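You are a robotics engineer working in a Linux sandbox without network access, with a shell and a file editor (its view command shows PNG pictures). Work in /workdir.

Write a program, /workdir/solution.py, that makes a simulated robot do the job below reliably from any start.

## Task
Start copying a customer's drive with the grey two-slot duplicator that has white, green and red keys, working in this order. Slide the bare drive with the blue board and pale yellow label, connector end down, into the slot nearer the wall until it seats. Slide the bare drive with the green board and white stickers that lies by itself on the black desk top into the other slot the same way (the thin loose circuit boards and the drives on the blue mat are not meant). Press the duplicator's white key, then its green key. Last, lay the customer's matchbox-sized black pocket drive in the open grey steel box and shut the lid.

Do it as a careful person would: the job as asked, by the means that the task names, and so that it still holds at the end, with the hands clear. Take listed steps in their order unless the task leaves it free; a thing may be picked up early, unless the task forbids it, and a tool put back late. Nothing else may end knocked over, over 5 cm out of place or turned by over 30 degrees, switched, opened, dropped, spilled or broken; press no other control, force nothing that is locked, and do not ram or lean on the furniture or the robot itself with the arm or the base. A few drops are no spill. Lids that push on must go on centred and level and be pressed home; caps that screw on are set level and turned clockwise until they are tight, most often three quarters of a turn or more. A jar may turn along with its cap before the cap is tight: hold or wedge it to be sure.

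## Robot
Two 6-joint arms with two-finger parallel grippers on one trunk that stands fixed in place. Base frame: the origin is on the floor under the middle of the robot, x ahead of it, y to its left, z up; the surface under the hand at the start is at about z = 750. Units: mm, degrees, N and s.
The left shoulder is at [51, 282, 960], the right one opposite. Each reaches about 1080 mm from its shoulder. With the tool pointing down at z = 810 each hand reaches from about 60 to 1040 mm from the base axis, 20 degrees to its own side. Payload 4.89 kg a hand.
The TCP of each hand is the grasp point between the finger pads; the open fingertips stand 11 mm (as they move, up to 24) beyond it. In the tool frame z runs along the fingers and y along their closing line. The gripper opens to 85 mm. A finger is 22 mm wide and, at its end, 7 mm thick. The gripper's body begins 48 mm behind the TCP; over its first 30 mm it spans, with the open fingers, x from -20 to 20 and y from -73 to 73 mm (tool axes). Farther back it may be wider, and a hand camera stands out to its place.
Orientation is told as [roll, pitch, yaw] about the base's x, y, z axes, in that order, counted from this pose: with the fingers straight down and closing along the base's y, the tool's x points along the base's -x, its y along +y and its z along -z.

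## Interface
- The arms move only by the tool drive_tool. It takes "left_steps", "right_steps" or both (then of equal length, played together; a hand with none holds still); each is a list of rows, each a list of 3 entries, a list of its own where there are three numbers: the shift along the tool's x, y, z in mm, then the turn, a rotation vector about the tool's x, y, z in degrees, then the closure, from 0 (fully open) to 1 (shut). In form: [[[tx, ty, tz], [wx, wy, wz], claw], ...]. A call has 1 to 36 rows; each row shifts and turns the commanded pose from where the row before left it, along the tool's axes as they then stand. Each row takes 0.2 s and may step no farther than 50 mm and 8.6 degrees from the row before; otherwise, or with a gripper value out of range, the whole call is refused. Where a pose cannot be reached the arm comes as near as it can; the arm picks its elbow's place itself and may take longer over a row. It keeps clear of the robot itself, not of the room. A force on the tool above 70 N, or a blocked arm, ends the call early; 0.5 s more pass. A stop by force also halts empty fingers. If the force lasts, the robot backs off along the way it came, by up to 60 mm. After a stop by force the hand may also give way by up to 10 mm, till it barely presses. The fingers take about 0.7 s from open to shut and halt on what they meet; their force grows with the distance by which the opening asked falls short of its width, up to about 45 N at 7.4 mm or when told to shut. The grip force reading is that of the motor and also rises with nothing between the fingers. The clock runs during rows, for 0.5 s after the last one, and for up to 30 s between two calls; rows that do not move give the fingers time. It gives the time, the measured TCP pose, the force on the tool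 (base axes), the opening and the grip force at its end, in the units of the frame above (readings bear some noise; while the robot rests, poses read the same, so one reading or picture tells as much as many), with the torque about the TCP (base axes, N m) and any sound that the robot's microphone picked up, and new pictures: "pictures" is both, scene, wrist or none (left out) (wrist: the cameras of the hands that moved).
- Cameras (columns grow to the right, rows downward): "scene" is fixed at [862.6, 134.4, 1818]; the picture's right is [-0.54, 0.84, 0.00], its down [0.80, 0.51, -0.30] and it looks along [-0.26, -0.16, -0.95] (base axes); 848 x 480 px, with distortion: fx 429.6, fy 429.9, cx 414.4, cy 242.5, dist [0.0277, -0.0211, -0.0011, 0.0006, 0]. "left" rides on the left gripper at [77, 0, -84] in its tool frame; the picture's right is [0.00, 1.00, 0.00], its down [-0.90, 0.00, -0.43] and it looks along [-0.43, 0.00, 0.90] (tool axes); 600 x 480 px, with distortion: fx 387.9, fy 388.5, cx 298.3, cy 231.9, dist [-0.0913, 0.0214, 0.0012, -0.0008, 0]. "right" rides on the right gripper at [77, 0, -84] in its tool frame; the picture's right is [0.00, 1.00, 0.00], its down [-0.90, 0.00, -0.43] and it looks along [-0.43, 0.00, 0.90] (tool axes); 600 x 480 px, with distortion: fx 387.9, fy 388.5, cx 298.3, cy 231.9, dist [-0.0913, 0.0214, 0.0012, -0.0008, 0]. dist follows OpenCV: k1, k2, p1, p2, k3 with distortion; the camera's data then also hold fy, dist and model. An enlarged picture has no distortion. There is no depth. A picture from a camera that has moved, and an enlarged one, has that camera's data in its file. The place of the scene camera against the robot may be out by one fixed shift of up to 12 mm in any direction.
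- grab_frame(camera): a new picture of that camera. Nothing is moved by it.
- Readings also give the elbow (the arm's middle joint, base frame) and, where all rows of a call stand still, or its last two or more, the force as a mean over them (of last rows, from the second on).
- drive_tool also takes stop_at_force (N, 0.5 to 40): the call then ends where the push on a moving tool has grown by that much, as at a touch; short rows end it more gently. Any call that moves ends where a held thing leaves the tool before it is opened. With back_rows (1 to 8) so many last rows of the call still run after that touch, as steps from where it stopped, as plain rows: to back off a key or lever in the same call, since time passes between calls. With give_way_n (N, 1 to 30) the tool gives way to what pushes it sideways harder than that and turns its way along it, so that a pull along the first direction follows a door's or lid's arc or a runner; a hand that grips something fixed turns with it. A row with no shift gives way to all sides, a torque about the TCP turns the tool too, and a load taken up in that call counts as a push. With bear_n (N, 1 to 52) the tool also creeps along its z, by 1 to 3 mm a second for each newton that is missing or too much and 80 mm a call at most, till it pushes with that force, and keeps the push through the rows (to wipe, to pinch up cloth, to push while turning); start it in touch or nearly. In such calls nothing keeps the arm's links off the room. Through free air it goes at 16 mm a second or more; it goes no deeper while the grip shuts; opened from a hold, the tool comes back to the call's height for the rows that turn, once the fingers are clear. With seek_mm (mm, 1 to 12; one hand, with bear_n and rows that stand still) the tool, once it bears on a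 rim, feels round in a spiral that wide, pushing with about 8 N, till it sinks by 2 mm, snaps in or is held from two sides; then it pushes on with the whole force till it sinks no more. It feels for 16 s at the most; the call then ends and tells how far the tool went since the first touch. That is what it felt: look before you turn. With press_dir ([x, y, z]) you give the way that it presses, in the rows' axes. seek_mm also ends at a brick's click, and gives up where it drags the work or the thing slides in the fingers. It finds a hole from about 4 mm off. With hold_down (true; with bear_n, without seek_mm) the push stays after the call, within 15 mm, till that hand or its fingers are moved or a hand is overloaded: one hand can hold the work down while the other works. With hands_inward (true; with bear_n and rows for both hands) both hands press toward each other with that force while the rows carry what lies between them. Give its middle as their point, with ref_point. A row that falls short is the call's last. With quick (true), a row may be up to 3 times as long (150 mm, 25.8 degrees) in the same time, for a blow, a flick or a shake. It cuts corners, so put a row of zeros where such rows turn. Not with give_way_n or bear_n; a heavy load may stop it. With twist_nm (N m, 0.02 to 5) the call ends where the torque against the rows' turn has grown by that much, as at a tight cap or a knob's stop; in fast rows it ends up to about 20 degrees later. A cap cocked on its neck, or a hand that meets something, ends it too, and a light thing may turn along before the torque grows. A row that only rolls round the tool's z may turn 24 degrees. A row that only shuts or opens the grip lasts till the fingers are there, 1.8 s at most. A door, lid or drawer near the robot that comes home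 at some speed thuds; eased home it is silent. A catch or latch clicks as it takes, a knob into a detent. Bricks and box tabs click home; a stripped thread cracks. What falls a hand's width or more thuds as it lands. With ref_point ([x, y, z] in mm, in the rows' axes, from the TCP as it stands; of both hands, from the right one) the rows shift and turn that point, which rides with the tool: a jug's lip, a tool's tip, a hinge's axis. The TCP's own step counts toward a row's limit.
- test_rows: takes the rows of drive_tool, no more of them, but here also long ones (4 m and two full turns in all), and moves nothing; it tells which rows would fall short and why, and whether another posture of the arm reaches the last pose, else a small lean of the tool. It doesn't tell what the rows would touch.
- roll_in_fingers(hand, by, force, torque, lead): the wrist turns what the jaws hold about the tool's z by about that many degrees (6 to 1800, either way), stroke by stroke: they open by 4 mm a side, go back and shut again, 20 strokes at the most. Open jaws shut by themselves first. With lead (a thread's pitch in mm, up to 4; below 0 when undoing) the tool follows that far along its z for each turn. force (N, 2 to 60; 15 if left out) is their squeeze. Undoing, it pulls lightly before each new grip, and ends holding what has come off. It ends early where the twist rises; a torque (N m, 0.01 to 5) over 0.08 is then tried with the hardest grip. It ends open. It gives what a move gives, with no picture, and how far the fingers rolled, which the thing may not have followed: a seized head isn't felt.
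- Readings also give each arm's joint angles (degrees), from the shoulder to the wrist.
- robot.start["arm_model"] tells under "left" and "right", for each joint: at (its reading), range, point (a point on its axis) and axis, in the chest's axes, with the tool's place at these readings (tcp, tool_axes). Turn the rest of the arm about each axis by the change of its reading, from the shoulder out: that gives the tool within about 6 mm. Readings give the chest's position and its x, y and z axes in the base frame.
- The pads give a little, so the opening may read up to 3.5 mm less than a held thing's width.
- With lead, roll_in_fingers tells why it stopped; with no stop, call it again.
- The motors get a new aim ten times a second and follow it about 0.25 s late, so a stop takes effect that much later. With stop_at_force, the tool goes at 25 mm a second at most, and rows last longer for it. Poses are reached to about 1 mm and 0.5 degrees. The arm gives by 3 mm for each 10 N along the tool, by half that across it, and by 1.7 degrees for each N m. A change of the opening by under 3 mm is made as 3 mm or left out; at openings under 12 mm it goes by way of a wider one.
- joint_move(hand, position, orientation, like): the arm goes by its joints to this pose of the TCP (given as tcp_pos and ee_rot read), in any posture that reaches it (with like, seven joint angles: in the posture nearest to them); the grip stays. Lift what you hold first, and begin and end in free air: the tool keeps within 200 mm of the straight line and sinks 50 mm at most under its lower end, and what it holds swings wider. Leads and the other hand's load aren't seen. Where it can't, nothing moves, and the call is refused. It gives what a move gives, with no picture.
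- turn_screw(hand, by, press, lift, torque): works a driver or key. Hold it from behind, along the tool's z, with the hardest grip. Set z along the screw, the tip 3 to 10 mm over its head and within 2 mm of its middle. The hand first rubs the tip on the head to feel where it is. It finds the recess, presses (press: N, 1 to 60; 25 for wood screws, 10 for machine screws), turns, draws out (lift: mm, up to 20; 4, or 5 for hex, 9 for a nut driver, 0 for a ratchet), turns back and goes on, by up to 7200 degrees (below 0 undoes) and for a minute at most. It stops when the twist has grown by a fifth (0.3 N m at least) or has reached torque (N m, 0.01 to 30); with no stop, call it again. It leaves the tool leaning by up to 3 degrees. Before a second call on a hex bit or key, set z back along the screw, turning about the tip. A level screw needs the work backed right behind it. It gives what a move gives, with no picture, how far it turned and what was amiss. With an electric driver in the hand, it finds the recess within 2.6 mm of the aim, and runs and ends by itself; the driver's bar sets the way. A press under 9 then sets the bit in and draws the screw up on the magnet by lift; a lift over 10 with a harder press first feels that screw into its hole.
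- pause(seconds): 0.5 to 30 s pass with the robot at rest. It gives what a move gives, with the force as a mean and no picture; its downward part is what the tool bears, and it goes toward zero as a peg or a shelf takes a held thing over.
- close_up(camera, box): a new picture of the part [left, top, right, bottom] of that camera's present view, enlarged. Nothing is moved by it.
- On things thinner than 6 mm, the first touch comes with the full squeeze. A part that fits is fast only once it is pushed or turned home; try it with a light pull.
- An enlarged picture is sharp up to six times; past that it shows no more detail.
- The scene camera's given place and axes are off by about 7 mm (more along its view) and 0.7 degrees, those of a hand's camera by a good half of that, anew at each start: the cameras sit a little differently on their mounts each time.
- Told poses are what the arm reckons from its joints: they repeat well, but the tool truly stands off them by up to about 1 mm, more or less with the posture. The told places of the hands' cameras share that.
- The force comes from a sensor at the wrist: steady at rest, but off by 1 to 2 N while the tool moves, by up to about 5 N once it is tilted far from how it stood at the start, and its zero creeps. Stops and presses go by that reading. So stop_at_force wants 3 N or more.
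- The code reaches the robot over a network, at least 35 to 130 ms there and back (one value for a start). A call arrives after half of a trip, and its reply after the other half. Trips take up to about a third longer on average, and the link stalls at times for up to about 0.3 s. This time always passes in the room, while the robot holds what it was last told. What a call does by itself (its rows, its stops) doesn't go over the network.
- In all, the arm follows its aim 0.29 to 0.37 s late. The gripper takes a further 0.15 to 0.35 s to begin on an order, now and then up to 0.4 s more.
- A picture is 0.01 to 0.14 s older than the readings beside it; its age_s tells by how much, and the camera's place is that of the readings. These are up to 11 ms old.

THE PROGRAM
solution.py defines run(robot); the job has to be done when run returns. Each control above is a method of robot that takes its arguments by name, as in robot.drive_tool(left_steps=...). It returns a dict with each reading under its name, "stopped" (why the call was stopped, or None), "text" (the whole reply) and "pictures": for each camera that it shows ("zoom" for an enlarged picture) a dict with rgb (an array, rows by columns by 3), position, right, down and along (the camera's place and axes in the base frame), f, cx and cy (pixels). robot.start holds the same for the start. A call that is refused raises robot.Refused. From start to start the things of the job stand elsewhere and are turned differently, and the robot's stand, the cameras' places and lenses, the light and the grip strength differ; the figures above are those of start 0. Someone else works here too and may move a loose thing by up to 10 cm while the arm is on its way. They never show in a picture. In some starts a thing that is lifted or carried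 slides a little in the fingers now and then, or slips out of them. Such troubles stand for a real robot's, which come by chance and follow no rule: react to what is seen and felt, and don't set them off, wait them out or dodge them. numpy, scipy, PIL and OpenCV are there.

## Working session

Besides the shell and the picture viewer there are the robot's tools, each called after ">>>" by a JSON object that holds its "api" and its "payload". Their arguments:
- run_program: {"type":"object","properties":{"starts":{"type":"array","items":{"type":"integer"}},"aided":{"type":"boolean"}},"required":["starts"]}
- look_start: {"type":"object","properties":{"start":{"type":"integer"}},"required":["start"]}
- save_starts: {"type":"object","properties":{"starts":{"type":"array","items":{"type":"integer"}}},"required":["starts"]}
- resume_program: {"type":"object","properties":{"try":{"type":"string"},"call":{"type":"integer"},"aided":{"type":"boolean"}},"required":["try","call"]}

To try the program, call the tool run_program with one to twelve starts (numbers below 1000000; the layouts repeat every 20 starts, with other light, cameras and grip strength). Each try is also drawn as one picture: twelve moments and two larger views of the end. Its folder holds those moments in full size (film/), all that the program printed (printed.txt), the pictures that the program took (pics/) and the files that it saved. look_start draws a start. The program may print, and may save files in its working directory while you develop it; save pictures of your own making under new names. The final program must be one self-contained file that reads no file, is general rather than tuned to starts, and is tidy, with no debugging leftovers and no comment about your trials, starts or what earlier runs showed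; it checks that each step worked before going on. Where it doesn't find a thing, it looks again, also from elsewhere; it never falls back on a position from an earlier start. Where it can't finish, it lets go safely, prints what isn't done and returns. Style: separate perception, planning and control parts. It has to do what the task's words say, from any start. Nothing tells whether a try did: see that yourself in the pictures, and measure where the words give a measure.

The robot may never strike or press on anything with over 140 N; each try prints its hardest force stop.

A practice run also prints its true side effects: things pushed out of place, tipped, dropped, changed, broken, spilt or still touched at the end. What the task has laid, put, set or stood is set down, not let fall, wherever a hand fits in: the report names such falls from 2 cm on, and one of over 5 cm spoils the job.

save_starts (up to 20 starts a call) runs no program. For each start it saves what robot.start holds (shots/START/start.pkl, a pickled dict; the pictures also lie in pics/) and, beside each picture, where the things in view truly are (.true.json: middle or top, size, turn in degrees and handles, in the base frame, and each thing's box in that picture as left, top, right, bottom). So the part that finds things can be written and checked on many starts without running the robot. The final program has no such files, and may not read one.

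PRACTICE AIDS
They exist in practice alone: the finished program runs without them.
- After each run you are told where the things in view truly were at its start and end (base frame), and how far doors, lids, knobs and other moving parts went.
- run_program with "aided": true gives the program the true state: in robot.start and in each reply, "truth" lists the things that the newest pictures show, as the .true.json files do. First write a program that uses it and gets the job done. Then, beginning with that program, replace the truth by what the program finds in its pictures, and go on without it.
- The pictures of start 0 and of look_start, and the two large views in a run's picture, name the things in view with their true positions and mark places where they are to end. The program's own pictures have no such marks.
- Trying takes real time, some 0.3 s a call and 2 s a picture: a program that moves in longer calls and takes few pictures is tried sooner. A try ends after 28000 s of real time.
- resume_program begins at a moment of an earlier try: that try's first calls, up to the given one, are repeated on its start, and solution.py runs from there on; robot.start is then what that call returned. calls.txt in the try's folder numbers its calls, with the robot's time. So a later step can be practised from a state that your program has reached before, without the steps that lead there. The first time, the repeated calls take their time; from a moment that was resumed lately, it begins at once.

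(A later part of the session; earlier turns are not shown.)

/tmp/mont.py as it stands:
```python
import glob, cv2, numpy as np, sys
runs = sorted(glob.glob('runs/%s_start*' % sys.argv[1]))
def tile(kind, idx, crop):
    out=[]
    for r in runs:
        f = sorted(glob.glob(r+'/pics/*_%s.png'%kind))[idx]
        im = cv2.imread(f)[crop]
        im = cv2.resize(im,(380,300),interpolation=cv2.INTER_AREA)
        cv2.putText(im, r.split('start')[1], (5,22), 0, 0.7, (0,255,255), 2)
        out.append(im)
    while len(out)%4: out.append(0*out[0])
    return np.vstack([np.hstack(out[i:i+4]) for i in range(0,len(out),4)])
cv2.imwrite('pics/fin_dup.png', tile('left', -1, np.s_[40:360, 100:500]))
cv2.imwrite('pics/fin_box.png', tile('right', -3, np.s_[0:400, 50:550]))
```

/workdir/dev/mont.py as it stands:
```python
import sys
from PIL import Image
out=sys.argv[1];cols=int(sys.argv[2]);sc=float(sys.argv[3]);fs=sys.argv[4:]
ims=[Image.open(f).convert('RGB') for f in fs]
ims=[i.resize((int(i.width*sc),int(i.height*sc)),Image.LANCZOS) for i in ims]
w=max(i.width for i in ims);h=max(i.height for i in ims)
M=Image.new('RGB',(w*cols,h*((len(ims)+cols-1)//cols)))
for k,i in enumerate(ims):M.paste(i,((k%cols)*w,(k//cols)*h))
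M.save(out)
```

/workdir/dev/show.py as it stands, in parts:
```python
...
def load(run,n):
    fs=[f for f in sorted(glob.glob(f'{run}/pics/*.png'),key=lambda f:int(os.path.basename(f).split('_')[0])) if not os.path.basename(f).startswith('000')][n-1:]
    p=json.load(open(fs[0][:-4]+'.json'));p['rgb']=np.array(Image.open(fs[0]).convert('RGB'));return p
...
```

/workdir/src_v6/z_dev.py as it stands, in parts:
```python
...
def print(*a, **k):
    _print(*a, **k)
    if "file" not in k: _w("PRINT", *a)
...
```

View /workdir/pics/fin_dup.png

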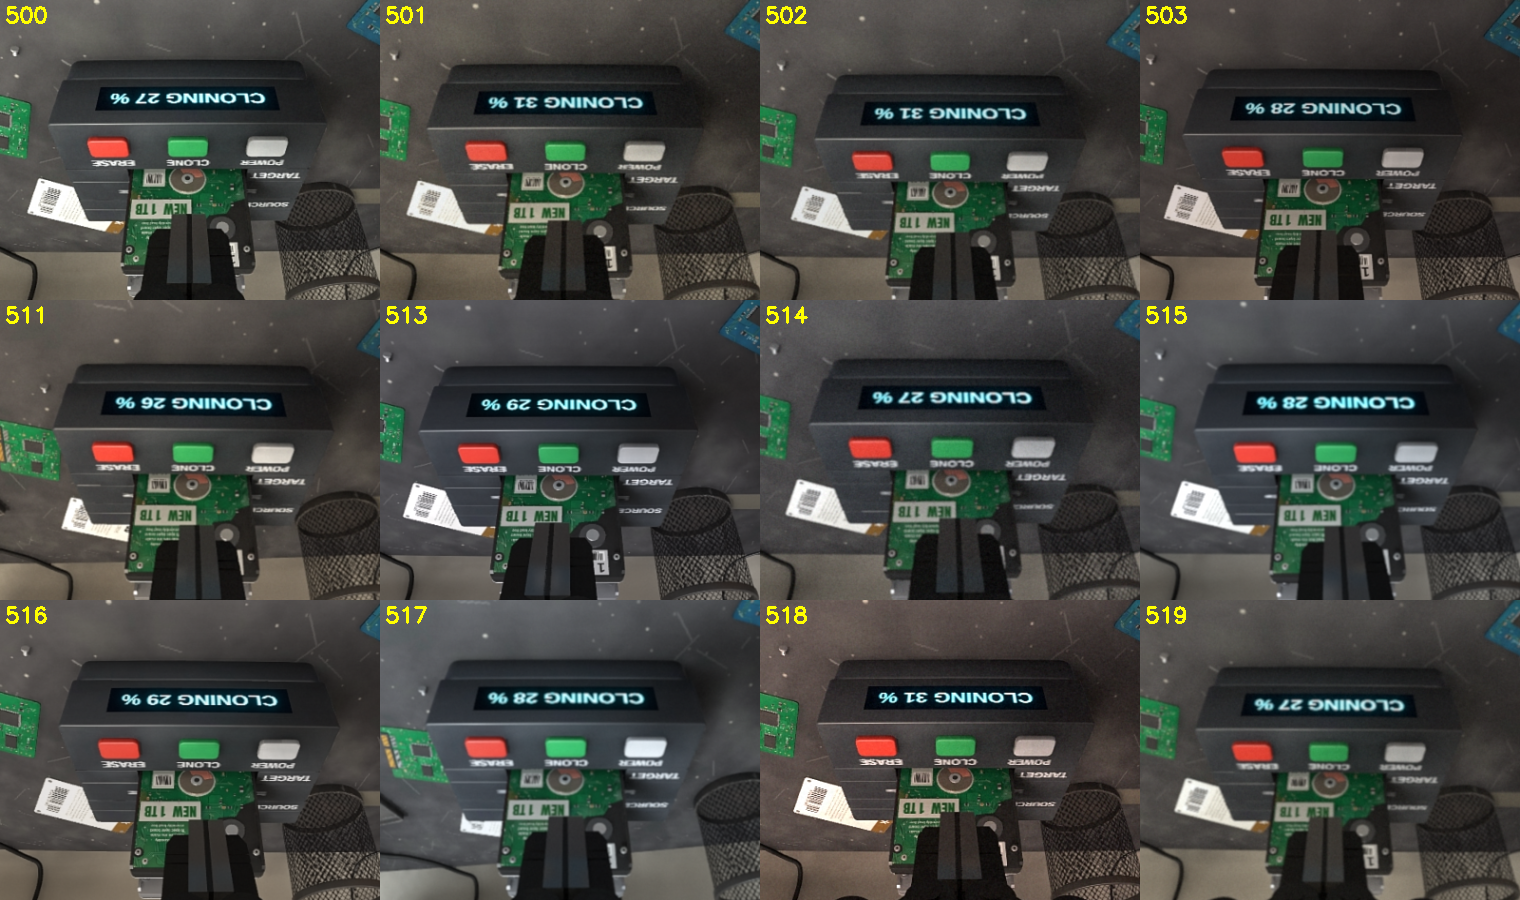

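View /workdir/pics/fin_box.png

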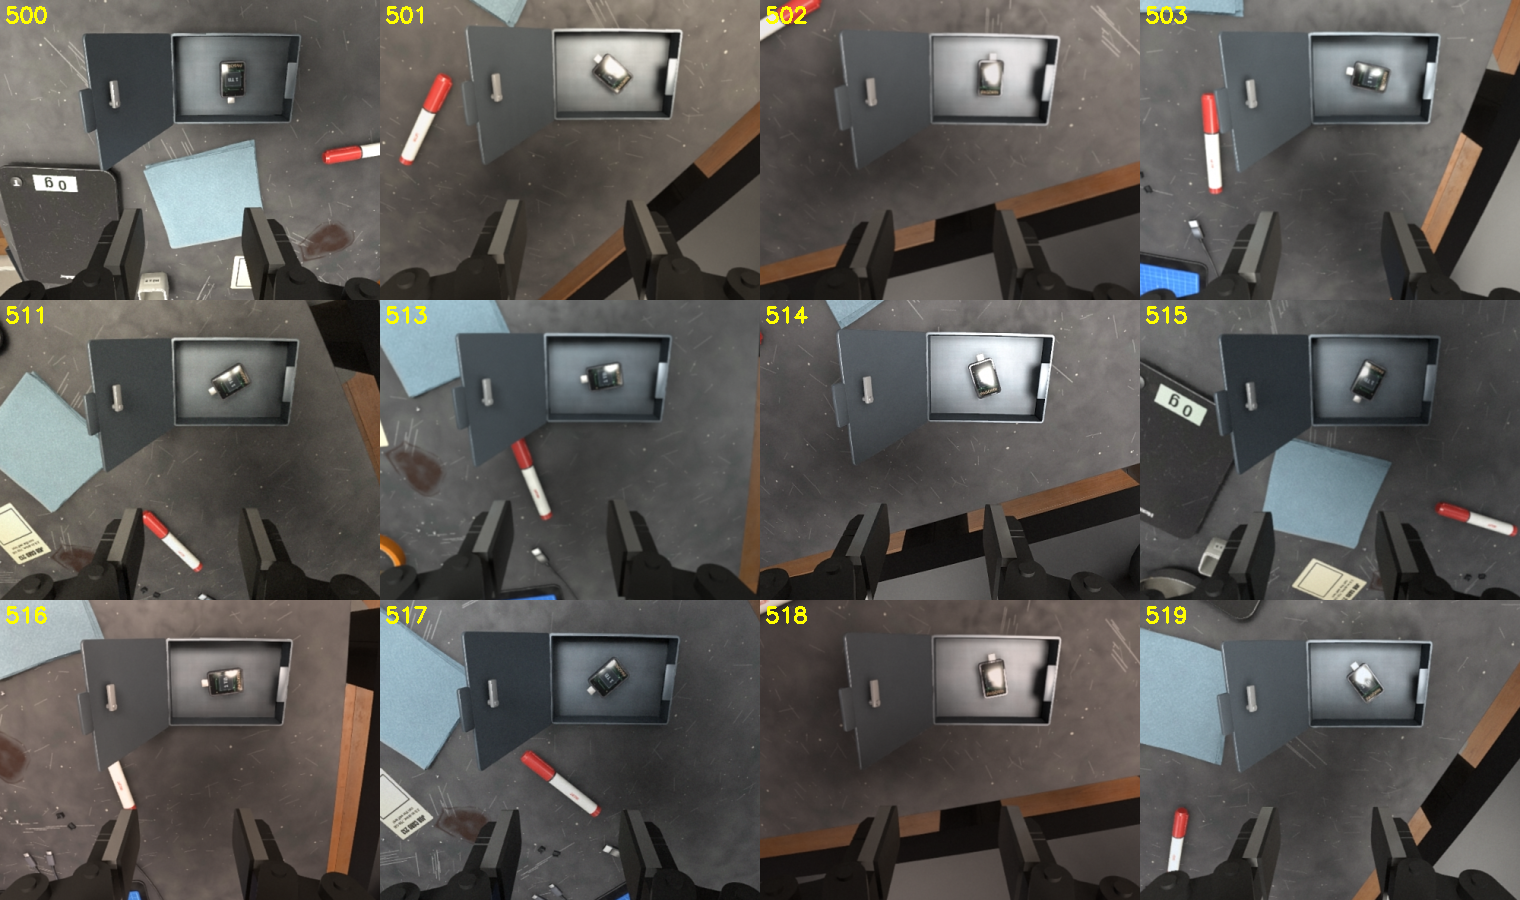

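>>> {"api": "run_program", "payload": {"starts": [604,605,606,607,608,609,610,612], "aided": false}}

```text
start 604: the program ran to its end; ended at 413 s after 219 calls; force stops 0; side effects: none; picture: runs/043_start604/film.png
truly, at the start (base frame, mm): old customer drive middle [850.0, 50.0, 755.0], turned 90.0 degrees; duplicator's source bay top [1048.0, 50.0, 772.0], turned -90.0 degrees; new blank drive middle [690.0, 90.0, 755.0], turned 90.0 degrees; duplicator's target bay top [1014.0, 50.0, 772.0], turned -90.0 degrees; duplicator power key middle [985.0, 94.0, 809.0], slid to -0.0 (shut 0.0, open 2.0); duplicator clone key middle [985.0, 50.0, 809.0], slid to -0.0 (shut 0.0, open 2.0); small pocket drive middle [854.0, -140.0, 755.0], turned -90.0 degrees; steel drive box top [365.0, -128.0, 753.0], turned -113.0 degrees; steel box lid middle [447.0, -162.0, 854.0], turned to 110.0 degrees (shut 0.0, open 110.0); box lock screw middle [457.0, -171.0, 898.0], turned to -0.0 degrees (shut 0.0, open 90.0); black adapter plug middle [545.0, 244.0, 754.0], turned -160.0 degrees; black rubber bumper middle [620.0, 180.0, 753.0], turned -60.0 degrees; mouse menu button middle [625.0, 422.0, 787.0], slid to -0.0 (shut 0.0, open 1.0); marker pen middle [525.0, 90.0, 759.0], turned -84.0 degrees; black rubber bumper middle [632.0, 158.0, 753.0], turned 10.0 degrees; mouse wheel middle [627.0, 434.0, 783.0], turned to 0.0 degrees (shut 0.0, open 360.0)
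truly, at the end (base frame, mm): old customer drive middle [1050.0, 50.0, 822.0], turned -90.0 degrees; new blank drive middle [1013.0, 50.0, 822.0], turned -90.0 degrees; duplicator power key middle [985.0, 94.0, 809.0], slid to -0.0 (shut 0.0, open 2.0); duplicator clone key middle [985.0, 50.0, 809.0], slid to -0.0 (shut 0.0, open 2.0); steel drive box top [366.0, -128.0, 753.0], turned -113.0 degrees; steel box lid middle [356.0, -124.0, 786.0], turned to -0.0 degrees (shut 0.0, open 110.0); kitchen scale tare button middle [533.0, -399.0, 769.0], slid to -0.0 (shut 0.0, open 2.0); mouse main button middle [624.0, 446.0, 787.0], slid to -0.0 (shut 0.0, open 1.0); mouse menu button middle [625.0, 422.0, 787.0], slid to -0.0 (shut 0.0, open 1.0); keyboard right arrow key middle [564.0, 528.0, 771.0], slid to -0.0 (shut 0.0, open 3.0); black wireless mouse middle [599.0, 432.0, 772.0], turned -86.0 degrees; keyboard down arrow key middle [564.0, 547.0, 771.0], slid to -0.0 (shut 0.0, open 3.0); keyboard page down key middle [583.0, 528.0, 772.0], slid to -0.0 (shut 0.0, open 3.0); keyboard up arrow key middle [583.0, 547.0, 772.0], slid to -0.0 (shut 0.0, open 3.0); keyboard left arrow key middle [564.0, 567.0, 771.0], slid to -0.0 (shut 0.0, open 3.0); keyboard page up key middle [602.0, 528.0, 774.0], slid to -0.0 (shut 0.0, open 3.0)
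truly, parts that move: duplicator power key slides from 0 (shut) to 2 (open) mm: -0 at the start, -0 to 1.7 on the way, -0 at the end; duplicator clone key slides from 0 (shut) to 2 (open) mm: -0 at the start, -0 to 1.7 on the way, -0 at the end; steel box lid turns from 0 (shut) to 110 (open) degrees: 110 at the start, -0 to 110 on the way, -0 at the end; box lock screw turns from 0 (shut) to 90 (open) degrees: -0 at the start, -0 to -0 on the way, 0 at the end; mouse menu button slides from 0 (shut) to 1 (open) mm: -0 at the start, -0 to -0 on the way, -0 at the end; mouse wheel turns from 0 (shut) to 360 (open) degrees: 0 at the start, 0 to 0 on the way, 0 at the end; kitchen scale tare button slides from 0 (shut) to 2 (open) mm: -0 at the start, -0 to -0 on the way, -0 at the end; mouse main button slides from 0 (shut) to 1 (open) mm: -0 at the start, -0 to -0 on the way, -0 at the end
All steps are done.

start 605: the program ran to its end; ended at 396 s after 223 calls; force stops 0; side effects: none; picture: runs/043_start605/film.png
truly, at the start (base frame, mm): old customer drive middle [850.0, 50.0, 755.0], turned 90.0 degrees; duplicator's source bay top [1048.0, 50.0, 772.0], turned -90.0 degrees; new blank drive middle [690.0, 90.0, 755.0], turned 90.0 degrees; duplicator's target bay top [1014.0, 50.0, 772.0], turned -90.0 degrees; duplicator power key middle [985.0, 94.0, 809.0], slid to -0.0 (shut 0.0, open 2.0); duplicator clone key middle [985.0, 50.0, 809.0], slid to -0.0 (shut 0.0, open 2.0); small pocket drive middle [854.0, -140.0, 755.0], turned -90.0 degrees; steel drive box top [427.0, -138.0, 753.0], turned -79.0 degrees; steel box lid middle [513.0, -120.0, 854.0], turned to 110.0 degrees (shut 0.0, open 110.0); white screw pot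 middle [750.0, -235.0, 770.0], turned -90.0 degrees; spare screw middle [760.0, -228.0, 755.0], turned -89.0 degrees; kitchen scale middle [625.0, -355.0, 759.0], turned -97.0 degrees; folded blue wiping cloth middle [590.0, -135.0, 753.0], its own corners [[503.0, -71.0, 751.0], [503.0, -78.0, 753.0], [507.0, -76.0, 754.0], [511.0, -73.0, 756.0]], 27% lying open; black adapter plug middle [545.0, 244.0, 754.0], turned -160.0 degrees; marker pen middle [525.0, 90.0, 759.0], turned -84.0 degrees; black rubber bumper middle [620.0, 180.0, 753.0], turned -60.0 degrees
truly, at the end (base frame, mm): old customer drive middle [1047.0, 50.0, 822.0], turned -90.0 degrees; duplicator's source bay top [1048.0, 50.0, 772.0], turned -90.0 degrees; new blank drive middle [1013.0, 49.0, 822.0], turned -90.0 degrees; duplicator's target bay top [1014.0, 50.0, 772.0], turned -90.0 degrees; duplicator power key middle [985.0, 94.0, 809.0], slid to -0.0 (shut 0.0, open 2.0); duplicator clone key middle [985.0, 50.0, 809.0], slid to -0.0 (shut 0.0, open 2.0); steel drive box top [427.0, -138.0, 753.0], turned -79.0 degrees; steel box lid middle [417.0, -140.0, 786.0], turned to -0.0 degrees (shut 0.0, open 110.0); kitchen scale tare button middle [533.0, -399.0, 769.0], slid to -0.0 (shut 0.0, open 2.0); mouse menu button middle [625.0, 422.0, 787.0], slid to -0.0 (shut 0.0, open 1.0); mouse main button middle [624.0, 446.0, 787.0], slid to -0.0 (shut 0.0, open 1.0); keyboard right arrow key middle [564.0, 528.0, 771.0], slid to -0.0 (shut 0.0, open 3.0); black wireless mouse middle [599.0, 432.0, 772.0], turned -86.0 degrees; keyboard down arrow key middle [564.0, 547.0, 771.0], slid to -0.0 (shut 0.0, open 3.0); keyboard page down key middle [583.0, 528.0, 772.0], slid to -0.0 (shut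 0.0, open 3.0); keyboard up arrow key middle [583.0, 547.0, 772.0], slid to -0.0 (shut 0.0, open 3.0)
truly, parts that move: duplicator power key slides from 0 (shut) to 2 (open) mm: -0 at the start, -0 to 1.7 on the way, -0 at the end; duplicator clone key slides from 0 (shut) to 2 (open) mm: -0 at the start, -0 to 1.7 on the way, -0 at the end; steel box lid turns from 0 (shut) to 110 (open) degrees: 110 at the start, -0 to 110 on the way, -0 at the end; kitchen scale tare button slides from 0 (shut) to 2 (open) mm: -0 at the start, -0 to -0 on the way, -0 at the end; mouse main button slides from 0 (shut) to 1 (open) mm: -0 at the start, -0 to -0 on the way, -0 at the end; mouse menu button slides from 0 (shut) to 1 (open) mm: -0 at the start, -0 to -0 on the way, -0 at the end; keyboard right arrow key slides from 0 (shut) to 3 (open) mm: -0 at the start, -0 to -0 on the way, -0 at the end; mouse wheel turns from 0 (shut) to 360 (open) degrees: 0 at the start, 0 to 0 on the way, 0 at the end
All steps are done.

start 606: the program ran to its end; ended at 435 s after 242 calls; force stops 0; side effects: none; picture: runs/043_start606/film.png
truly, at the start (base frame, mm): old customer drive middle [850.0, 50.0, 755.0], turned 90.0 degrees; duplicator's source bay top [1048.0, 50.0, 772.0], turned -90.0 degrees; new blank drive middle [690.0, 90.0, 755.0], turned 90.0 degrees; duplicator's target bay top [1014.0, 50.0, 772.0], turned -90.0 degrees; duplicator power key middle [985.0, 94.0, 809.0], slid to -0.0 (shut 0.0, open 2.0); duplicator clone key middle [985.0, 50.0, 809.0], slid to -0.0 (shut 0.0, open 2.0); small pocket drive middle [854.0, -140.0, 755.0], turned -90.0 degrees; steel drive box top [396.0, -124.0, 753.0], turned -36.0 degrees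; steel box lid middle [449.0, -53.0, 854.0], turned to 110.0 degrees (shut 0.0, open 110.0); kitchen scale middle [625.0, -355.0, 759.0], turned -97.0 degrees; kitchen scale tare button middle [533.0, -399.0, 769.0], slid to -0.0 (shut 0.0, open 2.0); box lock screw middle [460.0, -46.0, 898.0], turned to -0.0 degrees (shut 0.0, open 90.0); white screw pot middle [750.0, -235.0, 770.0], turned -90.0 degrees; rubber stamp middle [810.0, -415.0, 788.0], turned -85.0 degrees; folded blue wiping cloth middle [590.0, -135.0, 753.0], its own corners [[503.0, -71.0, 751.0], [503.0, -78.0, 753.0], [507.0, -76.0, 754.0], [511.0, -73.0, 756.0]], 27% lying open; marker pen middle [525.0, 90.0, 759.0], turned -84.0 degrees
truly, at the end (base frame, mm): old customer drive middle [1048.0, 51.0, 822.0], turned -91.0 degrees; duplicator's source bay top [1048.0, 50.0, 772.0], turned -90.0 degrees; new blank drive middle [1014.0, 50.0, 822.0], turned -90.0 degrees; duplicator's target bay top [1014.0, 50.0, 772.0], turned -90.0 degrees; duplicator power key middle [985.0, 94.0, 809.0], slid to -0.0 (shut 0.0, open 2.0); duplicator clone key middle [985.0, 50.0, 809.0], slid to -0.0 (shut 0.0, open 2.0); steel drive box top [396.0, -124.0, 753.0], turned -36.0 degrees; steel box lid middle [390.0, -133.0, 786.0], turned to -0.0 degrees (shut 0.0, open 110.0); kitchen scale tare button middle [533.0, -399.0, 769.0], slid to -0.0 (shut 0.0, open 2.0); mouse main button middle [624.0, 446.0, 787.0], slid to -0.0 (shut 0.0, open 1.0); mouse menu button middle [625.0, 422.0, 787.0], slid to -0.0 (shut 0.0, open 1.0); keyboard right arrow key middle [564.0, 528.0, 771.0], slid to -0.0 (shut 0.0, open 3.0); black wireless mouse middle [599.0, 432.0, 772.0], turned -86.0 degrees; keyboard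 down arrow key middle [564.0, 547.0, 771.0], slid to -0.0 (shut 0.0, open 3.0); keyboard page down key middle [583.0, 528.0, 772.0], slid to -0.0 (shut 0.0, open 3.0); keyboard up arrow key middle [583.0, 547.0, 772.0], slid to -0.0 (shut 0.0, open 3.0)
truly, parts that move: duplicator power key slides from 0 (shut) to 2 (open) mm: -0 at the start, -0 to 1.8 on the way, -0 at the end; duplicator clone key slides from 0 (shut) to 2 (open) mm: -0 at the start, -0 to 1.7 on the way, -0 at the end; steel box lid turns from 0 (shut) to 110 (open) degrees: 110 at the start, -0 to 110 on the way, -0 at the end; kitchen scale tare button slides from 0 (shut) to 2 (open) mm: -0 at the start, -0 to -0 on the way, -0 at the end; box lock screw turns from 0 (shut) to 90 (open) degrees: -0 at the start, -0 to -0 on the way, 0 at the end; mouse main button slides from 0 (shut) to 1 (open) mm: -0 at the start, -0 to -0 on the way, -0 at the end; mouse menu button slides from 0 (shut) to 1 (open) mm: -0 at the start, -0 to -0 on the way, -0 at the end; keyboard right arrow key slides from 0 (shut) to 3 (open) mm: -0 at the start, -0 to -0 on the way, -0 at the end
Setback while trying to lay the pocket drive in the box: the pocket drive slipped out of the fingers
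All steps are done.

start 607: the program ran to its end; ended at 438 s after 229 calls; force stops 0; side effects: none; picture: runs/043_start607/film.png
truly, at the start (base frame, mm): old customer drive middle [850.0, 50.0, 755.0], turned 90.0 degrees; duplicator's source bay top [1009.0, 51.0, 772.0], turned -93.0 degrees; new blank drive middle [690.0, 90.0, 755.0], turned 90.0 degrees; duplicator's target bay top [975.0, 52.0, 772.0], turned -93.0 degrees; duplicator power key middle [948.0, 98.0, 809.0], slid to -0.0 (shut 0.0, open 2.0); duplicator clone key middle [946.0, 54.0, 809.0], slid to -0.0 (shut 0.0, open 2.0); small pocket drive middle [854.0, -140.0, 755.0], turned -90.0 degrees; steel drive box top [356.0, -58.0, 753.0], turned -155.0 degrees; steel box lid middle [394.0, -138.0, 854.0], turned to 110.0 degrees (shut 0.0, open 110.0); box lock screw middle [395.0, -152.0, 898.0], turned to -0.0 degrees (shut 0.0, open 90.0); marker pen middle [525.0, 90.0, 759.0], turned -84.0 degrees; black adapter plug middle [545.0, 244.0, 754.0], turned -160.0 degrees; black rubber bumper middle [620.0, 180.0, 753.0], turned -60.0 degrees; black rubber bumper middle [632.0, 158.0, 753.0], turned 10.0 degrees; free grey cable end middle [677.0, 245.0, 753.0], turned 172.0 degrees; folded blue wiping cloth middle [590.0, -135.0, 753.0], its own corners [[503.0, -71.0, 751.0], [503.0, -78.0, 753.0], [507.0, -76.0, 754.0], [511.0, -73.0, 756.0]], 27% lying open
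truly, at the end (base frame, mm): old customer drive middle [1008.0, 51.0, 822.0], turned -93.0 degrees; new blank drive middle [974.0, 52.0, 822.0], turned -93.0 degrees; duplicator power key middle [948.0, 98.0, 809.0], slid to -0.0 (shut 0.0, open 2.0); duplicator clone key middle [946.0, 54.0, 809.0], slid to -0.0 (shut 0.0, open 2.0); small pocket drive middle [344.0, -79.0, 757.0], turned -94.0 degrees; steel drive box top [356.0, -59.0, 753.0], turned -155.0 degrees; steel box lid middle [352.0, -49.0, 786.0], turned to -0.0 degrees (shut 0.0, open 110.0); kitchen scale tare button middle [533.0, -399.0, 769.0], slid to -0.0 (shut 0.0, open 2.0); mouse menu button middle [625.0, 422.0, 787.0], slid to -0.0 (shut 0.0, open 1.0); mouse main button middle [624.0, 446.0, 787.0], slid to -0.0 (shut 0.0, open 1.0); keyboard right arrow key middle [564.0, 529.0, 771.0], slid to -0.0 (shut 0.0, open 3.0); black wireless mouse middle [599.0, 432.0, 772.0], turned -86.0 degrees; keyboard down arrow key middle [564.0, 548.0, 771.0], slid to -0.0 (shut 0.0, open 3.0); keyboard page down key middle [583.0, 528.0, 772.0], slid to -0.0 (shut 0.0, open 3.0); keyboard up arrow key middle [583.0, 547.0, 772.0], slid to -0.0 (shut 0.0, open 3.0); keyboard left arrow key middle [564.0, 567.0, 771.0], slid to -0.0 (shut 0.0, open 3.0)
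truly, parts that move: duplicator power key slides from 0 (shut) to 2 (open) mm: -0 at the start, -0 to 1.9 on the way, -0 at the end; duplicator clone key slides from 0 (shut) to 2 (open) mm: -0 at the start, -0 to 1.7 on the way, -0 at the end; steel box lid turns from 0 (shut) to 110 (open) degrees: 110 at the start, -0 to 110 on the way, -0 at the end; box lock screw turns from 0 (shut) to 90 (open) degrees: -0 at the start, -0 to -0 on the way, 0 at the end; kitchen scale tare button slides from 0 (shut) to 2 (open) mm: -0 at the start, -0 to -0 on the way, -0 at the end; mouse menu button slides from 0 (shut) to 1 (open) mm: -0 at the start, -0 to -0 on the way, -0 at the end; mouse main button slides from 0 (shut) to 1 (open) mm: -0 at the start, -0 to -0 on the way, -0 at the end; keyboard right arrow key slides from 0 (shut) to 3 (open) mm: -0 at the start, -0 to -0 on the way, -0 at the end
Setback while trying to lay the pocket drive in the box: the pocket drive slipped out of the fingers
All steps are done.

start 608: the program ran to its end; ended at 424 s after 239 calls; force stops 0; side effects: none; picture: runs/043_start608/film.png
truly, at the start (base frame, mm): old customer drive middle [850.0, 100.0, 755.0], turned 90.0 degrees; duplicator's source bay top [1048.0, 100.0, 772.0], turned -90.0 degrees; new blank drive middle [690.0, 140.0, 755.0], turned 90.0 degrees; duplicator's target bay top [1014.0, 100.0, 772.0], turned -90.0 degrees; duplicator power key middle [985.0, 144.0, 809.0], slid to -0.0 (shut 0.0, open 2.0); duplicator clone key middle [985.0, 100.0, 809.0], slid to -0.0 (shut 0.0, open 2.0); small pocket drive middle [854.0, -90.0, 755.0], turned -90.0 degrees; steel drive box top [365.0, -55.0, 753.0], turned -73.0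 degrees; steel box lid middle [449.0, -30.0, 854.0], turned to 110.0 degrees (shut 0.0, open 110.0); box lock screw middle [463.0, -31.0, 898.0], turned to -0.0 degrees (shut 0.0, open 90.0); folded blue wiping cloth middle [590.0, -85.0, 753.0], its own corners [[503.0, -21.0, 751.0], [503.0, -28.0, 753.0], [507.0, -26.0, 754.0], [511.0, -23.0, 756.0]], 27% lying open; kitchen scale middle [625.0, -305.0, 759.0], turned -97.0 degrees; kitchen scale tare button middle [533.0, -349.0, 769.0], slid to -0.0 (shut 0.0, open 2.0); black adapter plug middle [545.0, 294.0, 754.0], turned -160.0 degrees; white screw pot middle [750.0, -185.0, 770.0], turned -90.0 degrees; steel drive box middle [358.0, -57.0, 767.0], turned -73.0 degrees
truly, at the end (base frame, mm): old customer drive middle [1049.0, 100.0, 822.0], turned -90.0 degrees; duplicator's source bay top [1048.0, 100.0, 772.0], turned -90.0 degrees; new blank drive middle [1013.0, 99.0, 822.0], turned -90.0 degrees; duplicator's target bay top [1014.0, 100.0, 772.0], turned -90.0 degrees; duplicator power key middle [985.0, 144.0, 809.0], slid to -0.0 (shut 0.0, open 2.0); duplicator clone key middle [985.0, 100.0, 809.0], slid to -0.0 (shut 0.0, open 2.0); steel drive box top [365.0, -55.0, 753.0], turned -73.0 degrees; steel box lid middle [355.0, -58.0, 786.0], turned to -0.0 degrees (shut 0.0, open 110.0); kitchen scale tare button middle [533.0, -349.0, 769.0], slid to -0.0 (shut 0.0, open 2.0); mouse menu button middle [625.0, 472.0, 787.0], slid to -0.0 (shut 0.0, open 1.0); mouse main button middle [624.0, 496.0, 787.0], slid to -0.0 (shut 0.0, open 1.0); black wireless mouse middle [599.0, 482.0, 772.0], turned -86.0 degrees; black adapter plug middle [545.0, 294.0, 754.0], turned -160.0 degrees; keyboard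 right arrow key middle [564.0, 578.0, 771.0], slid to -0.0 (shut 0.0, open 3.0); keyboard page down key middle [583.0, 578.0, 772.0], slid to -0.0 (shut 0.0, open 3.0); keyboard down arrow key middle [564.0, 597.0, 771.0], slid to -0.0 (shut 0.0, open 3.0)
truly, parts that move: duplicator power key slides from 0 (shut) to 2 (open) mm: -0 at the start, -0 to 1.8 on the way, -0 at the end; duplicator clone key slides from 0 (shut) to 2 (open) mm: -0 at the start, -0 to 1.9 on the way, -0 at the end; steel box lid turns from 0 (shut) to 110 (open) degrees: 110 at the start, -0 to 110 on the way, -0 at the end; box lock screw turns from 0 (shut) to 90 (open) degrees: -0 at the start, -0 to -0 on the way, 0 at the end; kitchen scale tare button slides from 0 (shut) to 2 (open) mm: -0 at the start, -0 to -0 on the way, -0 at the end; mouse menu button slides from 0 (shut) to 1 (open) mm: -0 at the start, -0 to -0 on the way, -0 at the end; mouse main button slides from 0 (shut) to 1 (open) mm: -0 at the start, -0 to -0 on the way, -0 at the end; mouse wheel turns from 0 (shut) to 360 (open) degrees: 0 at the start, 0 to 0 on the way, 0 at the end
Setback while trying to seat the green drive in the near slot: the green drive is not to be seen where it was
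All steps are done.

start 609: the program ran to its end; ended at 389 s after 222 calls; force stops 0; side effects: none; picture: runs/043_start609/film.png
truly, at the start (base frame, mm): old customer drive middle [850.0, 50.0, 755.0], turned 90.0 degrees; duplicator's source bay top [1041.0, 50.0, 772.0], turned -84.0 degrees; new blank drive middle [690.0, 90.0, 755.0], turned 90.0 degrees; duplicator's target bay top [1007.0, 46.0, 772.0], turned -84.0 degrees; duplicator power key middle [974.0, 87.0, 809.0], slid to -0.0 (shut 0.0, open 2.0); duplicator clone key middle [978.0, 43.0, 809.0], slid to -0.0 (shut 0.0, open 2.0); small pocket drive middle [854.0, -140.0, 755.0], turned -90.0 degrees; steel drive box top [388.0, 9.0, 753.0], turned -138.0 degrees; steel box lid middle [447.0, -57.0, 854.0], turned to 110.0 degrees (shut 0.0, open 110.0); box lock screw middle [452.0, -69.0, 898.0], turned to -0.0 degrees (shut 0.0, open 90.0); folded blue wiping cloth middle [590.0, -135.0, 753.0], its own corners [[503.0, -71.0, 751.0], [503.0, -78.0, 753.0], [507.0, -76.0, 754.0], [511.0, -73.0, 756.0]], 27% lying open; kitchen scale tare button middle [533.0, -399.0, 769.0], slid to -0.0 (shut 0.0, open 2.0); kitchen scale middle [625.0, -355.0, 759.0], turned -97.0 degrees; black adapter plug middle [545.0, 244.0, 754.0], turned -160.0 degrees; marker pen middle [525.0, 90.0, 759.0], turned -84.0 degrees; black rubber bumper middle [620.0, 180.0, 753.0], turned -60.0 degrees
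truly, at the end (base frame, mm): old customer drive middle [1043.0, 49.0, 822.0], turned -84.0 degrees; duplicator's source bay top [1041.0, 50.0, 772.0], turned -84.0 degrees; new blank drive middle [1006.0, 46.0, 822.0], turned -84.0 degrees; duplicator power key middle [974.0, 87.0, 809.0], slid to -0.0 (shut 0.0, open 2.0); duplicator clone key middle [978.0, 43.0, 809.0], slid to -0.0 (shut 0.0, open 2.0); steel drive box top [388.0, 9.0, 753.0], turned -138.0 degrees; steel box lid middle [381.0, 16.0, 786.0], turned to -0.0 degrees (shut 0.0, open 110.0); kitchen scale tare button middle [533.0, -399.0, 769.0], slid to -0.0 (shut 0.0, open 2.0); mouse menu button middle [625.0, 422.0, 787.0], slid to -0.0 (shut 0.0, open 1.0); mouse main button middle [624.0, 446.0, 787.0], slid to -0.0 (shut 0.0, open 1.0); keyboard right arrow key middle [564.0, 528.0, 771.0], slid to -0.0 (shut 0.0, open 3.0); black wireless mouse middle [599.0, 432.0, 772.0], turned -86.0 degrees; keyboard down arrow key middle [564.0, 547.0, 771.0], slid to -0.0 (shut 0.0, open 3.0); keyboard page down key middle [583.0, 528.0, 772.0], slid to -0.0 (shut 0.0, open 3.0); keyboard up arrow key middle [583.0, 547.0, 772.0], slid to -0.0 (shut 0.0, open 3.0); keyboard left arrow key middle [564.0, 567.0, 771.0], slid to -0.0 (shut 0.0, open 3.0)
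truly, parts that move: duplicator power key slides from 0 (shut) to 2 (open) mm: -0 at the start, -0 to 1.7 on the way, -0 at the end; duplicator clone key slides from 0 (shut) to 2 (open) mm: -0 at the start, -0 to 1.7 on the way, -0 at the end; steel box lid turns from 0 (shut) to 110 (open) degrees: 110 at the start, -0 to 110 on the way, -0 at the end; box lock screw turns from 0 (shut) to 90 (open) degrees: -0 at the start, -0 to -0 on the way, 0 at the end; kitchen scale tare button slides from 0 (shut) to 2 (open) mm: -0 at the start, -0 to -0 on the way, -0 at the end; mouse main button slides from 0 (shut) to 1 (open) mm: -0 at the start, -0 to -0 on the way, -0 at the end; mouse menu button slides from 0 (shut) to 1 (open) mm: -0 at the start, -0 to -0 on the way, -0 at the end; keyboard right arrow key slides from 0 (shut) to 3 (open) mm: -0 at the start, -0 to -0 on the way, -0 at the end
All steps are done.

start 610: the program ran to its end; ended at 408 s after 233 calls; force stops 0; side effects: none; picture: runs/043_start610/film.png
truly, at the start (base frame, mm): old customer drive middle [850.0, 100.0, 755.0], turned 90.0 degrees; duplicator's source bay top [1048.0, 100.0, 772.0], turned -90.0 degrees; new blank drive middle [690.0, 140.0, 755.0], turned 90.0 degrees; duplicator's target bay top [1014.0, 100.0, 772.0], turned -90.0 degrees; duplicator power key middle [985.0, 144.0, 809.0], slid to -0.0 (shut 0.0, open 2.0); duplicator clone key middle [985.0, 100.0, 809.0], slid to -0.0 (shut 0.0, open 2.0); small pocket drive middle [854.0, -90.0, 755.0], turned -90.0 degrees; steel drive box top [379.0, -79.0, 753.0], turned -129.0 degrees; steel box lid middle [448.0, -135.0, 854.0], turned to 110.0 degrees (shut 0.0, open 110.0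); free grey cable end middle [677.0, 295.0, 753.0], turned 172.0 degrees; mouse menu button middle [625.0, 472.0, 787.0], slid to -0.0 (shut 0.0, open 1.0); black rubber bumper middle [620.0, 230.0, 753.0], turned -60.0 degrees; black adapter plug middle [545.0, 294.0, 754.0], turned -160.0 degrees; second grey cable end middle [712.0, 295.0, 753.0], turned -170.0 degrees; black rubber bumper middle [632.0, 208.0, 753.0], turned 10.0 degrees; mouse wheel middle [627.0, 484.0, 783.0], turned to 0.0 degrees (shut 0.0, open 360.0)
truly, at the end (base frame, mm): old customer drive middle [1047.0, 100.0, 822.0], turned -90.0 degrees; duplicator's source bay top [1048.0, 100.0, 772.0], turned -90.0 degrees; new blank drive middle [1016.0, 100.0, 822.0], turned -90.0 degrees; duplicator's target bay top [1014.0, 100.0, 772.0], turned -90.0 degrees; duplicator power key middle [985.0, 144.0, 809.0], slid to -0.0 (shut 0.0, open 2.0); duplicator clone key middle [985.0, 100.0, 809.0], slid to -0.0 (shut 0.0, open 2.0); steel drive box top [380.0, -80.0, 753.0], turned -129.0 degrees; steel box lid middle [372.0, -73.0, 786.0], turned to -0.0 degrees (shut 0.0, open 110.0); kitchen scale tare button middle [533.0, -349.0, 769.0], slid to -0.0 (shut 0.0, open 2.0); mouse menu button middle [625.0, 472.0, 787.0], slid to -0.0 (shut 0.0, open 1.0); mouse main button middle [624.0, 496.0, 787.0], slid to -0.0 (shut 0.0, open 1.0); black wireless mouse middle [599.0, 482.0, 772.0], turned -86.0 degrees; black adapter plug middle [545.0, 294.0, 754.0], turned -160.0 degrees; keyboard right arrow key middle [564.0, 578.0, 771.0], slid to -0.0 (shut 0.0, open 3.0); keyboard page down key middle [583.0, 578.0, 772.0], slid to -0.0 (shut 0.0, open 3.0); keyboard down arrow key middle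 [564.0, 597.0, 771.0], slid to -0.0 (shut 0.0, open 3.0)
truly, parts that move: duplicator power key slides from 0 (shut) to 2 (open) mm: -0 at the start, -0 to 1.7 on the way, -0 at the end; duplicator clone key slides from 0 (shut) to 2 (open) mm: -0 at the start, -0 to 1.8 on the way, -0 at the end; steel box lid turns from 0 (shut) to 110 (open) degrees: 110 at the start, -0 to 110 on the way, -0 at the end; mouse menu button slides from 0 (shut) to 1 (open) mm: -0 at the start, -0 to -0 on the way, -0 at the end; mouse wheel turns from 0 (shut) to 360 (open) degrees: 0 at the start, 0 to 0 on the way, 0 at the end; kitchen scale tare button slides from 0 (shut) to 2 (open) mm: -0 at the start, -0 to -0 on the way, -0 at the end; mouse main button slides from 0 (shut) to 1 (open) mm: -0 at the start, -0 to -0 on the way, -0 at the end; keyboard right arrow key slides from 0 (shut) to 3 (open) mm: -0 at the start, -0 to -0 on the way, -0 at the end
Setback while trying to seat the blue drive in the far slot: the blue drive is not to be seen where it was
All steps are done.

start 612: the program ran to its end; ended at 442 s after 246 calls; force stops 0; side effects: none; picture: runs/043_start612/film.png
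truly, at the start (base frame, mm): old customer drive middle [850.0, 50.0, 755.0], turned 90.0 degrees; duplicator's source bay top [1048.0, 50.0, 772.0], turned -90.0 degrees; new blank drive middle [690.0, 90.0, 755.0], turned 90.0 degrees; duplicator's target bay top [1014.0, 50.0, 772.0], turned -90.0 degrees; duplicator power key middle [985.0, 94.0, 809.0], slid to -0.0 (shut 0.0, open 2.0); duplicator clone key middle [985.0, 50.0, 809.0], slid to -0.0 (shut 0.0, open 2.0); small pocket drive middle [854.0, -140.0, 755.0], turned -90.0 degrees; steel drive box top [379.0, -39.0, 753.0], turned -37.0 degrees; steel box lid middle [432.0, 31.0, 854.0], turned to 110.0 degrees (shut 0.0, open 110.0); box lock screw middle [443.0, 39.0, 898.0], turned to -0.0 degrees (shut 0.0, open 90.0); black adapter plug middle [545.0, 244.0, 754.0], turned -160.0 degrees; monitor power button middle [807.0, 411.0, 971.0], slid to -0.0 (shut 0.0, open 1.0); black rubber bumper middle [620.0, 180.0, 753.0], turned -60.0 degrees; marker pen middle [525.0, 90.0, 759.0], turned -84.0 degrees; black rubber bumper middle [632.0, 158.0, 753.0], turned 10.0 degrees; kitchen scale middle [625.0, -355.0, 759.0], turned -97.0 degrees
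truly, at the end (base frame, mm): old customer drive middle [1046.0, 49.0, 822.0], turned -90.0 degrees; new blank drive middle [1013.0, 50.0, 822.0], turned -90.0 degrees; duplicator power key middle [985.0, 94.0, 809.0], slid to -0.0 (shut 0.0, open 2.0); duplicator clone key middle [985.0, 50.0, 809.0], slid to -0.0 (shut 0.0, open 2.0); steel drive box top [379.0, -39.0, 753.0], turned -37.0 degrees; steel box lid middle [373.0, -48.0, 786.0], turned to -0.0 degrees (shut 0.0, open 110.0); kitchen scale tare button middle [533.0, -399.0, 769.0], slid to -0.0 (shut 0.0, open 2.0); mouse main button middle [624.0, 446.0, 787.0], slid to -0.0 (shut 0.0, open 1.0); mouse menu button middle [625.0, 422.0, 787.0], slid to -0.0 (shut 0.0, open 1.0); keyboard right arrow key middle [564.0, 528.0, 771.0], slid to -0.0 (shut 0.0, open 3.0); black wireless mouse middle [599.0, 432.0, 772.0], turned -86.0 degrees; keyboard down arrow key middle [564.0, 547.0, 771.0], slid to -0.0 (shut 0.0, open 3.0); keyboard page down key middle [583.0, 528.0, 772.0], slid to -0.0 (shut 0.0, open 3.0); keyboard up arrow key middle [583.0, 547.0, 772.0], slid to -0.0 (shut 0.0, open 3.0); keyboard left arrow key middle [564.0, 567.0, 771.0], slid to -0.0 (shut 0.0, open 3.0); keyboard page up key middle [602.0, 528.0, 774.0], slid to -0.0 (shut 0.0, open 3.0)
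truly, parts that move: duplicator power key slides from 0 (shut) to 2 (open) mm: -0 at the start, -0 to 1.8 on the way, -0 at the end; duplicator clone key slides from 0 (shut) to 2 (open) mm: -0 at the start, -0 to 1.9 on the way, -0 at the end; steel box lid turns from 0 (shut) to 110 (open) degrees: 110 at the start, -0 to 110 on the way, -0 at the end; box lock screw turns from 0 (shut) to 90 (open) degrees: -0 at the start, -0 to -0 on the way, 0 at the end; monitor power button slides from 0 (shut) to 1 (open) mm: -0 at the start, -0 to -0 on the way, -0 at the end; kitchen scale tare button slides from 0 (shut) to 2 (open) mm: -0 at the start, -0 to -0 on the way, -0 at the end; mouse menu button slides from 0 (shut) to 1 (open) mm: -0 at the start, -0 to -0 on the way, -0 at the end; mouse main button slides from 0 (shut) to 1 (open) mm: -0 at the start, -0 to -0 on the way, -0 at the end
All steps are done.
```

```bash
cd /workdir; python /tmp/mont.py 043; python - <<'EOF'
import cv2, numpy as np, glob, json
a=cv2.imread('pics/fin_dup.png'); b=cv2.imread('pics/fin_box.png')
cv2.imwrite('pics/fin_both.png', np.vstack([a,b]))
fs=sorted(glob.glob('runs/043_start607/pics/*_right.png'))[-9:-1]
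ims=[]
for f in fs:
    im=cv2.resize(cv2.imread(f),(380,304),interpolation=cv2.INTER_AREA)
    j=json.load(open(f[:-4]+'.json'))
    print(f, np.round(j['position']), j.get('t'))
    cv2.putText(im,f.split('/')[-1][:3],(5,22),0,0.7,(0,255,255),2); ims.append(im)
cv2.imwrite('pics/a.png', np.vstack([np.hstack(ims[:4]),np.hstack(ims[4:])]))
EOF
sed -n '185,215p' runs/043_start607/calls.txt | cut -c1-200; echo; sed -n '183,205p' runs/043_start604/calls.txt | cut -c1-200
```

```text
runs/043_start607/pics/190_right.png [ 637.  -59. 1082.] None
runs/043_start607/pics/195_right.png [ 721. -140.  956.] None
runs/043_start607/pics/197_right.png [ 754. -139.  886.] None
runs/043_start607/pics/214_right.png [ 328. -116. 1118.] None
runs/043_start607/pics/229_right.png [ 328. -116. 1119.] None
runs/043_start607/pics/233_right.png [ 330. -117. 1119.] None
runs/043_start607/pics/236_right.png [ 329. -116. 1119.] None
runs/043_start607/pics/243_right.png [ 340. -212. 1050.] None
185 351.8 s test_rows
186 353.3 s drive_tool
187 354.1 s drive_tool
188 359.1 s drive_tool
189 359.2 s test_rows
190 361.0 s drive_tool
191 362.3 s drive_tool
192 370.2 s drive_tool
193 374.5 s drive_tool
194 376.4 s drive_tool
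195 379.8 s drive_tool
196 381.3 s drive_tool
197 381.4 s test_rows
198 383.0 s drive_tool
199 383.1 s test_rows
200 384.6 s drive_tool
201 385.4 s drive_tool
202 388.9 s test_rows
203 389.7 s drive_tool
204 390.6 s drive_tool
205 392.8 s test_rows
206 393.6 s drive_tool
207 394.5 s drive_tool
208 399.4 s drive_tool
209 399.5 s test_rows
210 399.6 s test_rows
211 399.7 s test_rows
212 400.9 s drive_tool
213 401.8 s drive_tool
214 402.6 s drive_tool
215 406.8 s drive_tool

183 334.0 s drive_tool
184 336.1 s drive_tool
185 339.2 s drive_tool
186 341.0 s drive_tool
187 342.8 s drive_tool
188 343.0 s test_rows
189 344.8 s drive_tool
190 344.9 s test_rows
191 347.6 s drive_tool
192 348.6 s drive_tool
193 352.2 s test_rows
194 353.2 s drive_tool
195 354.2 s drive_tool
196 357.0 s test_rows
197 358.0 s drive_tool
198 359.0 s drive_tool
199 364.6 s drive_tool
200 364.7 s test_rows
201 364.9 s test_rows
202 370.3 s drive_tool
203 371.3 s drive_tool
204 372.3 s drive_tool
205 376.6 s drive_tool
```

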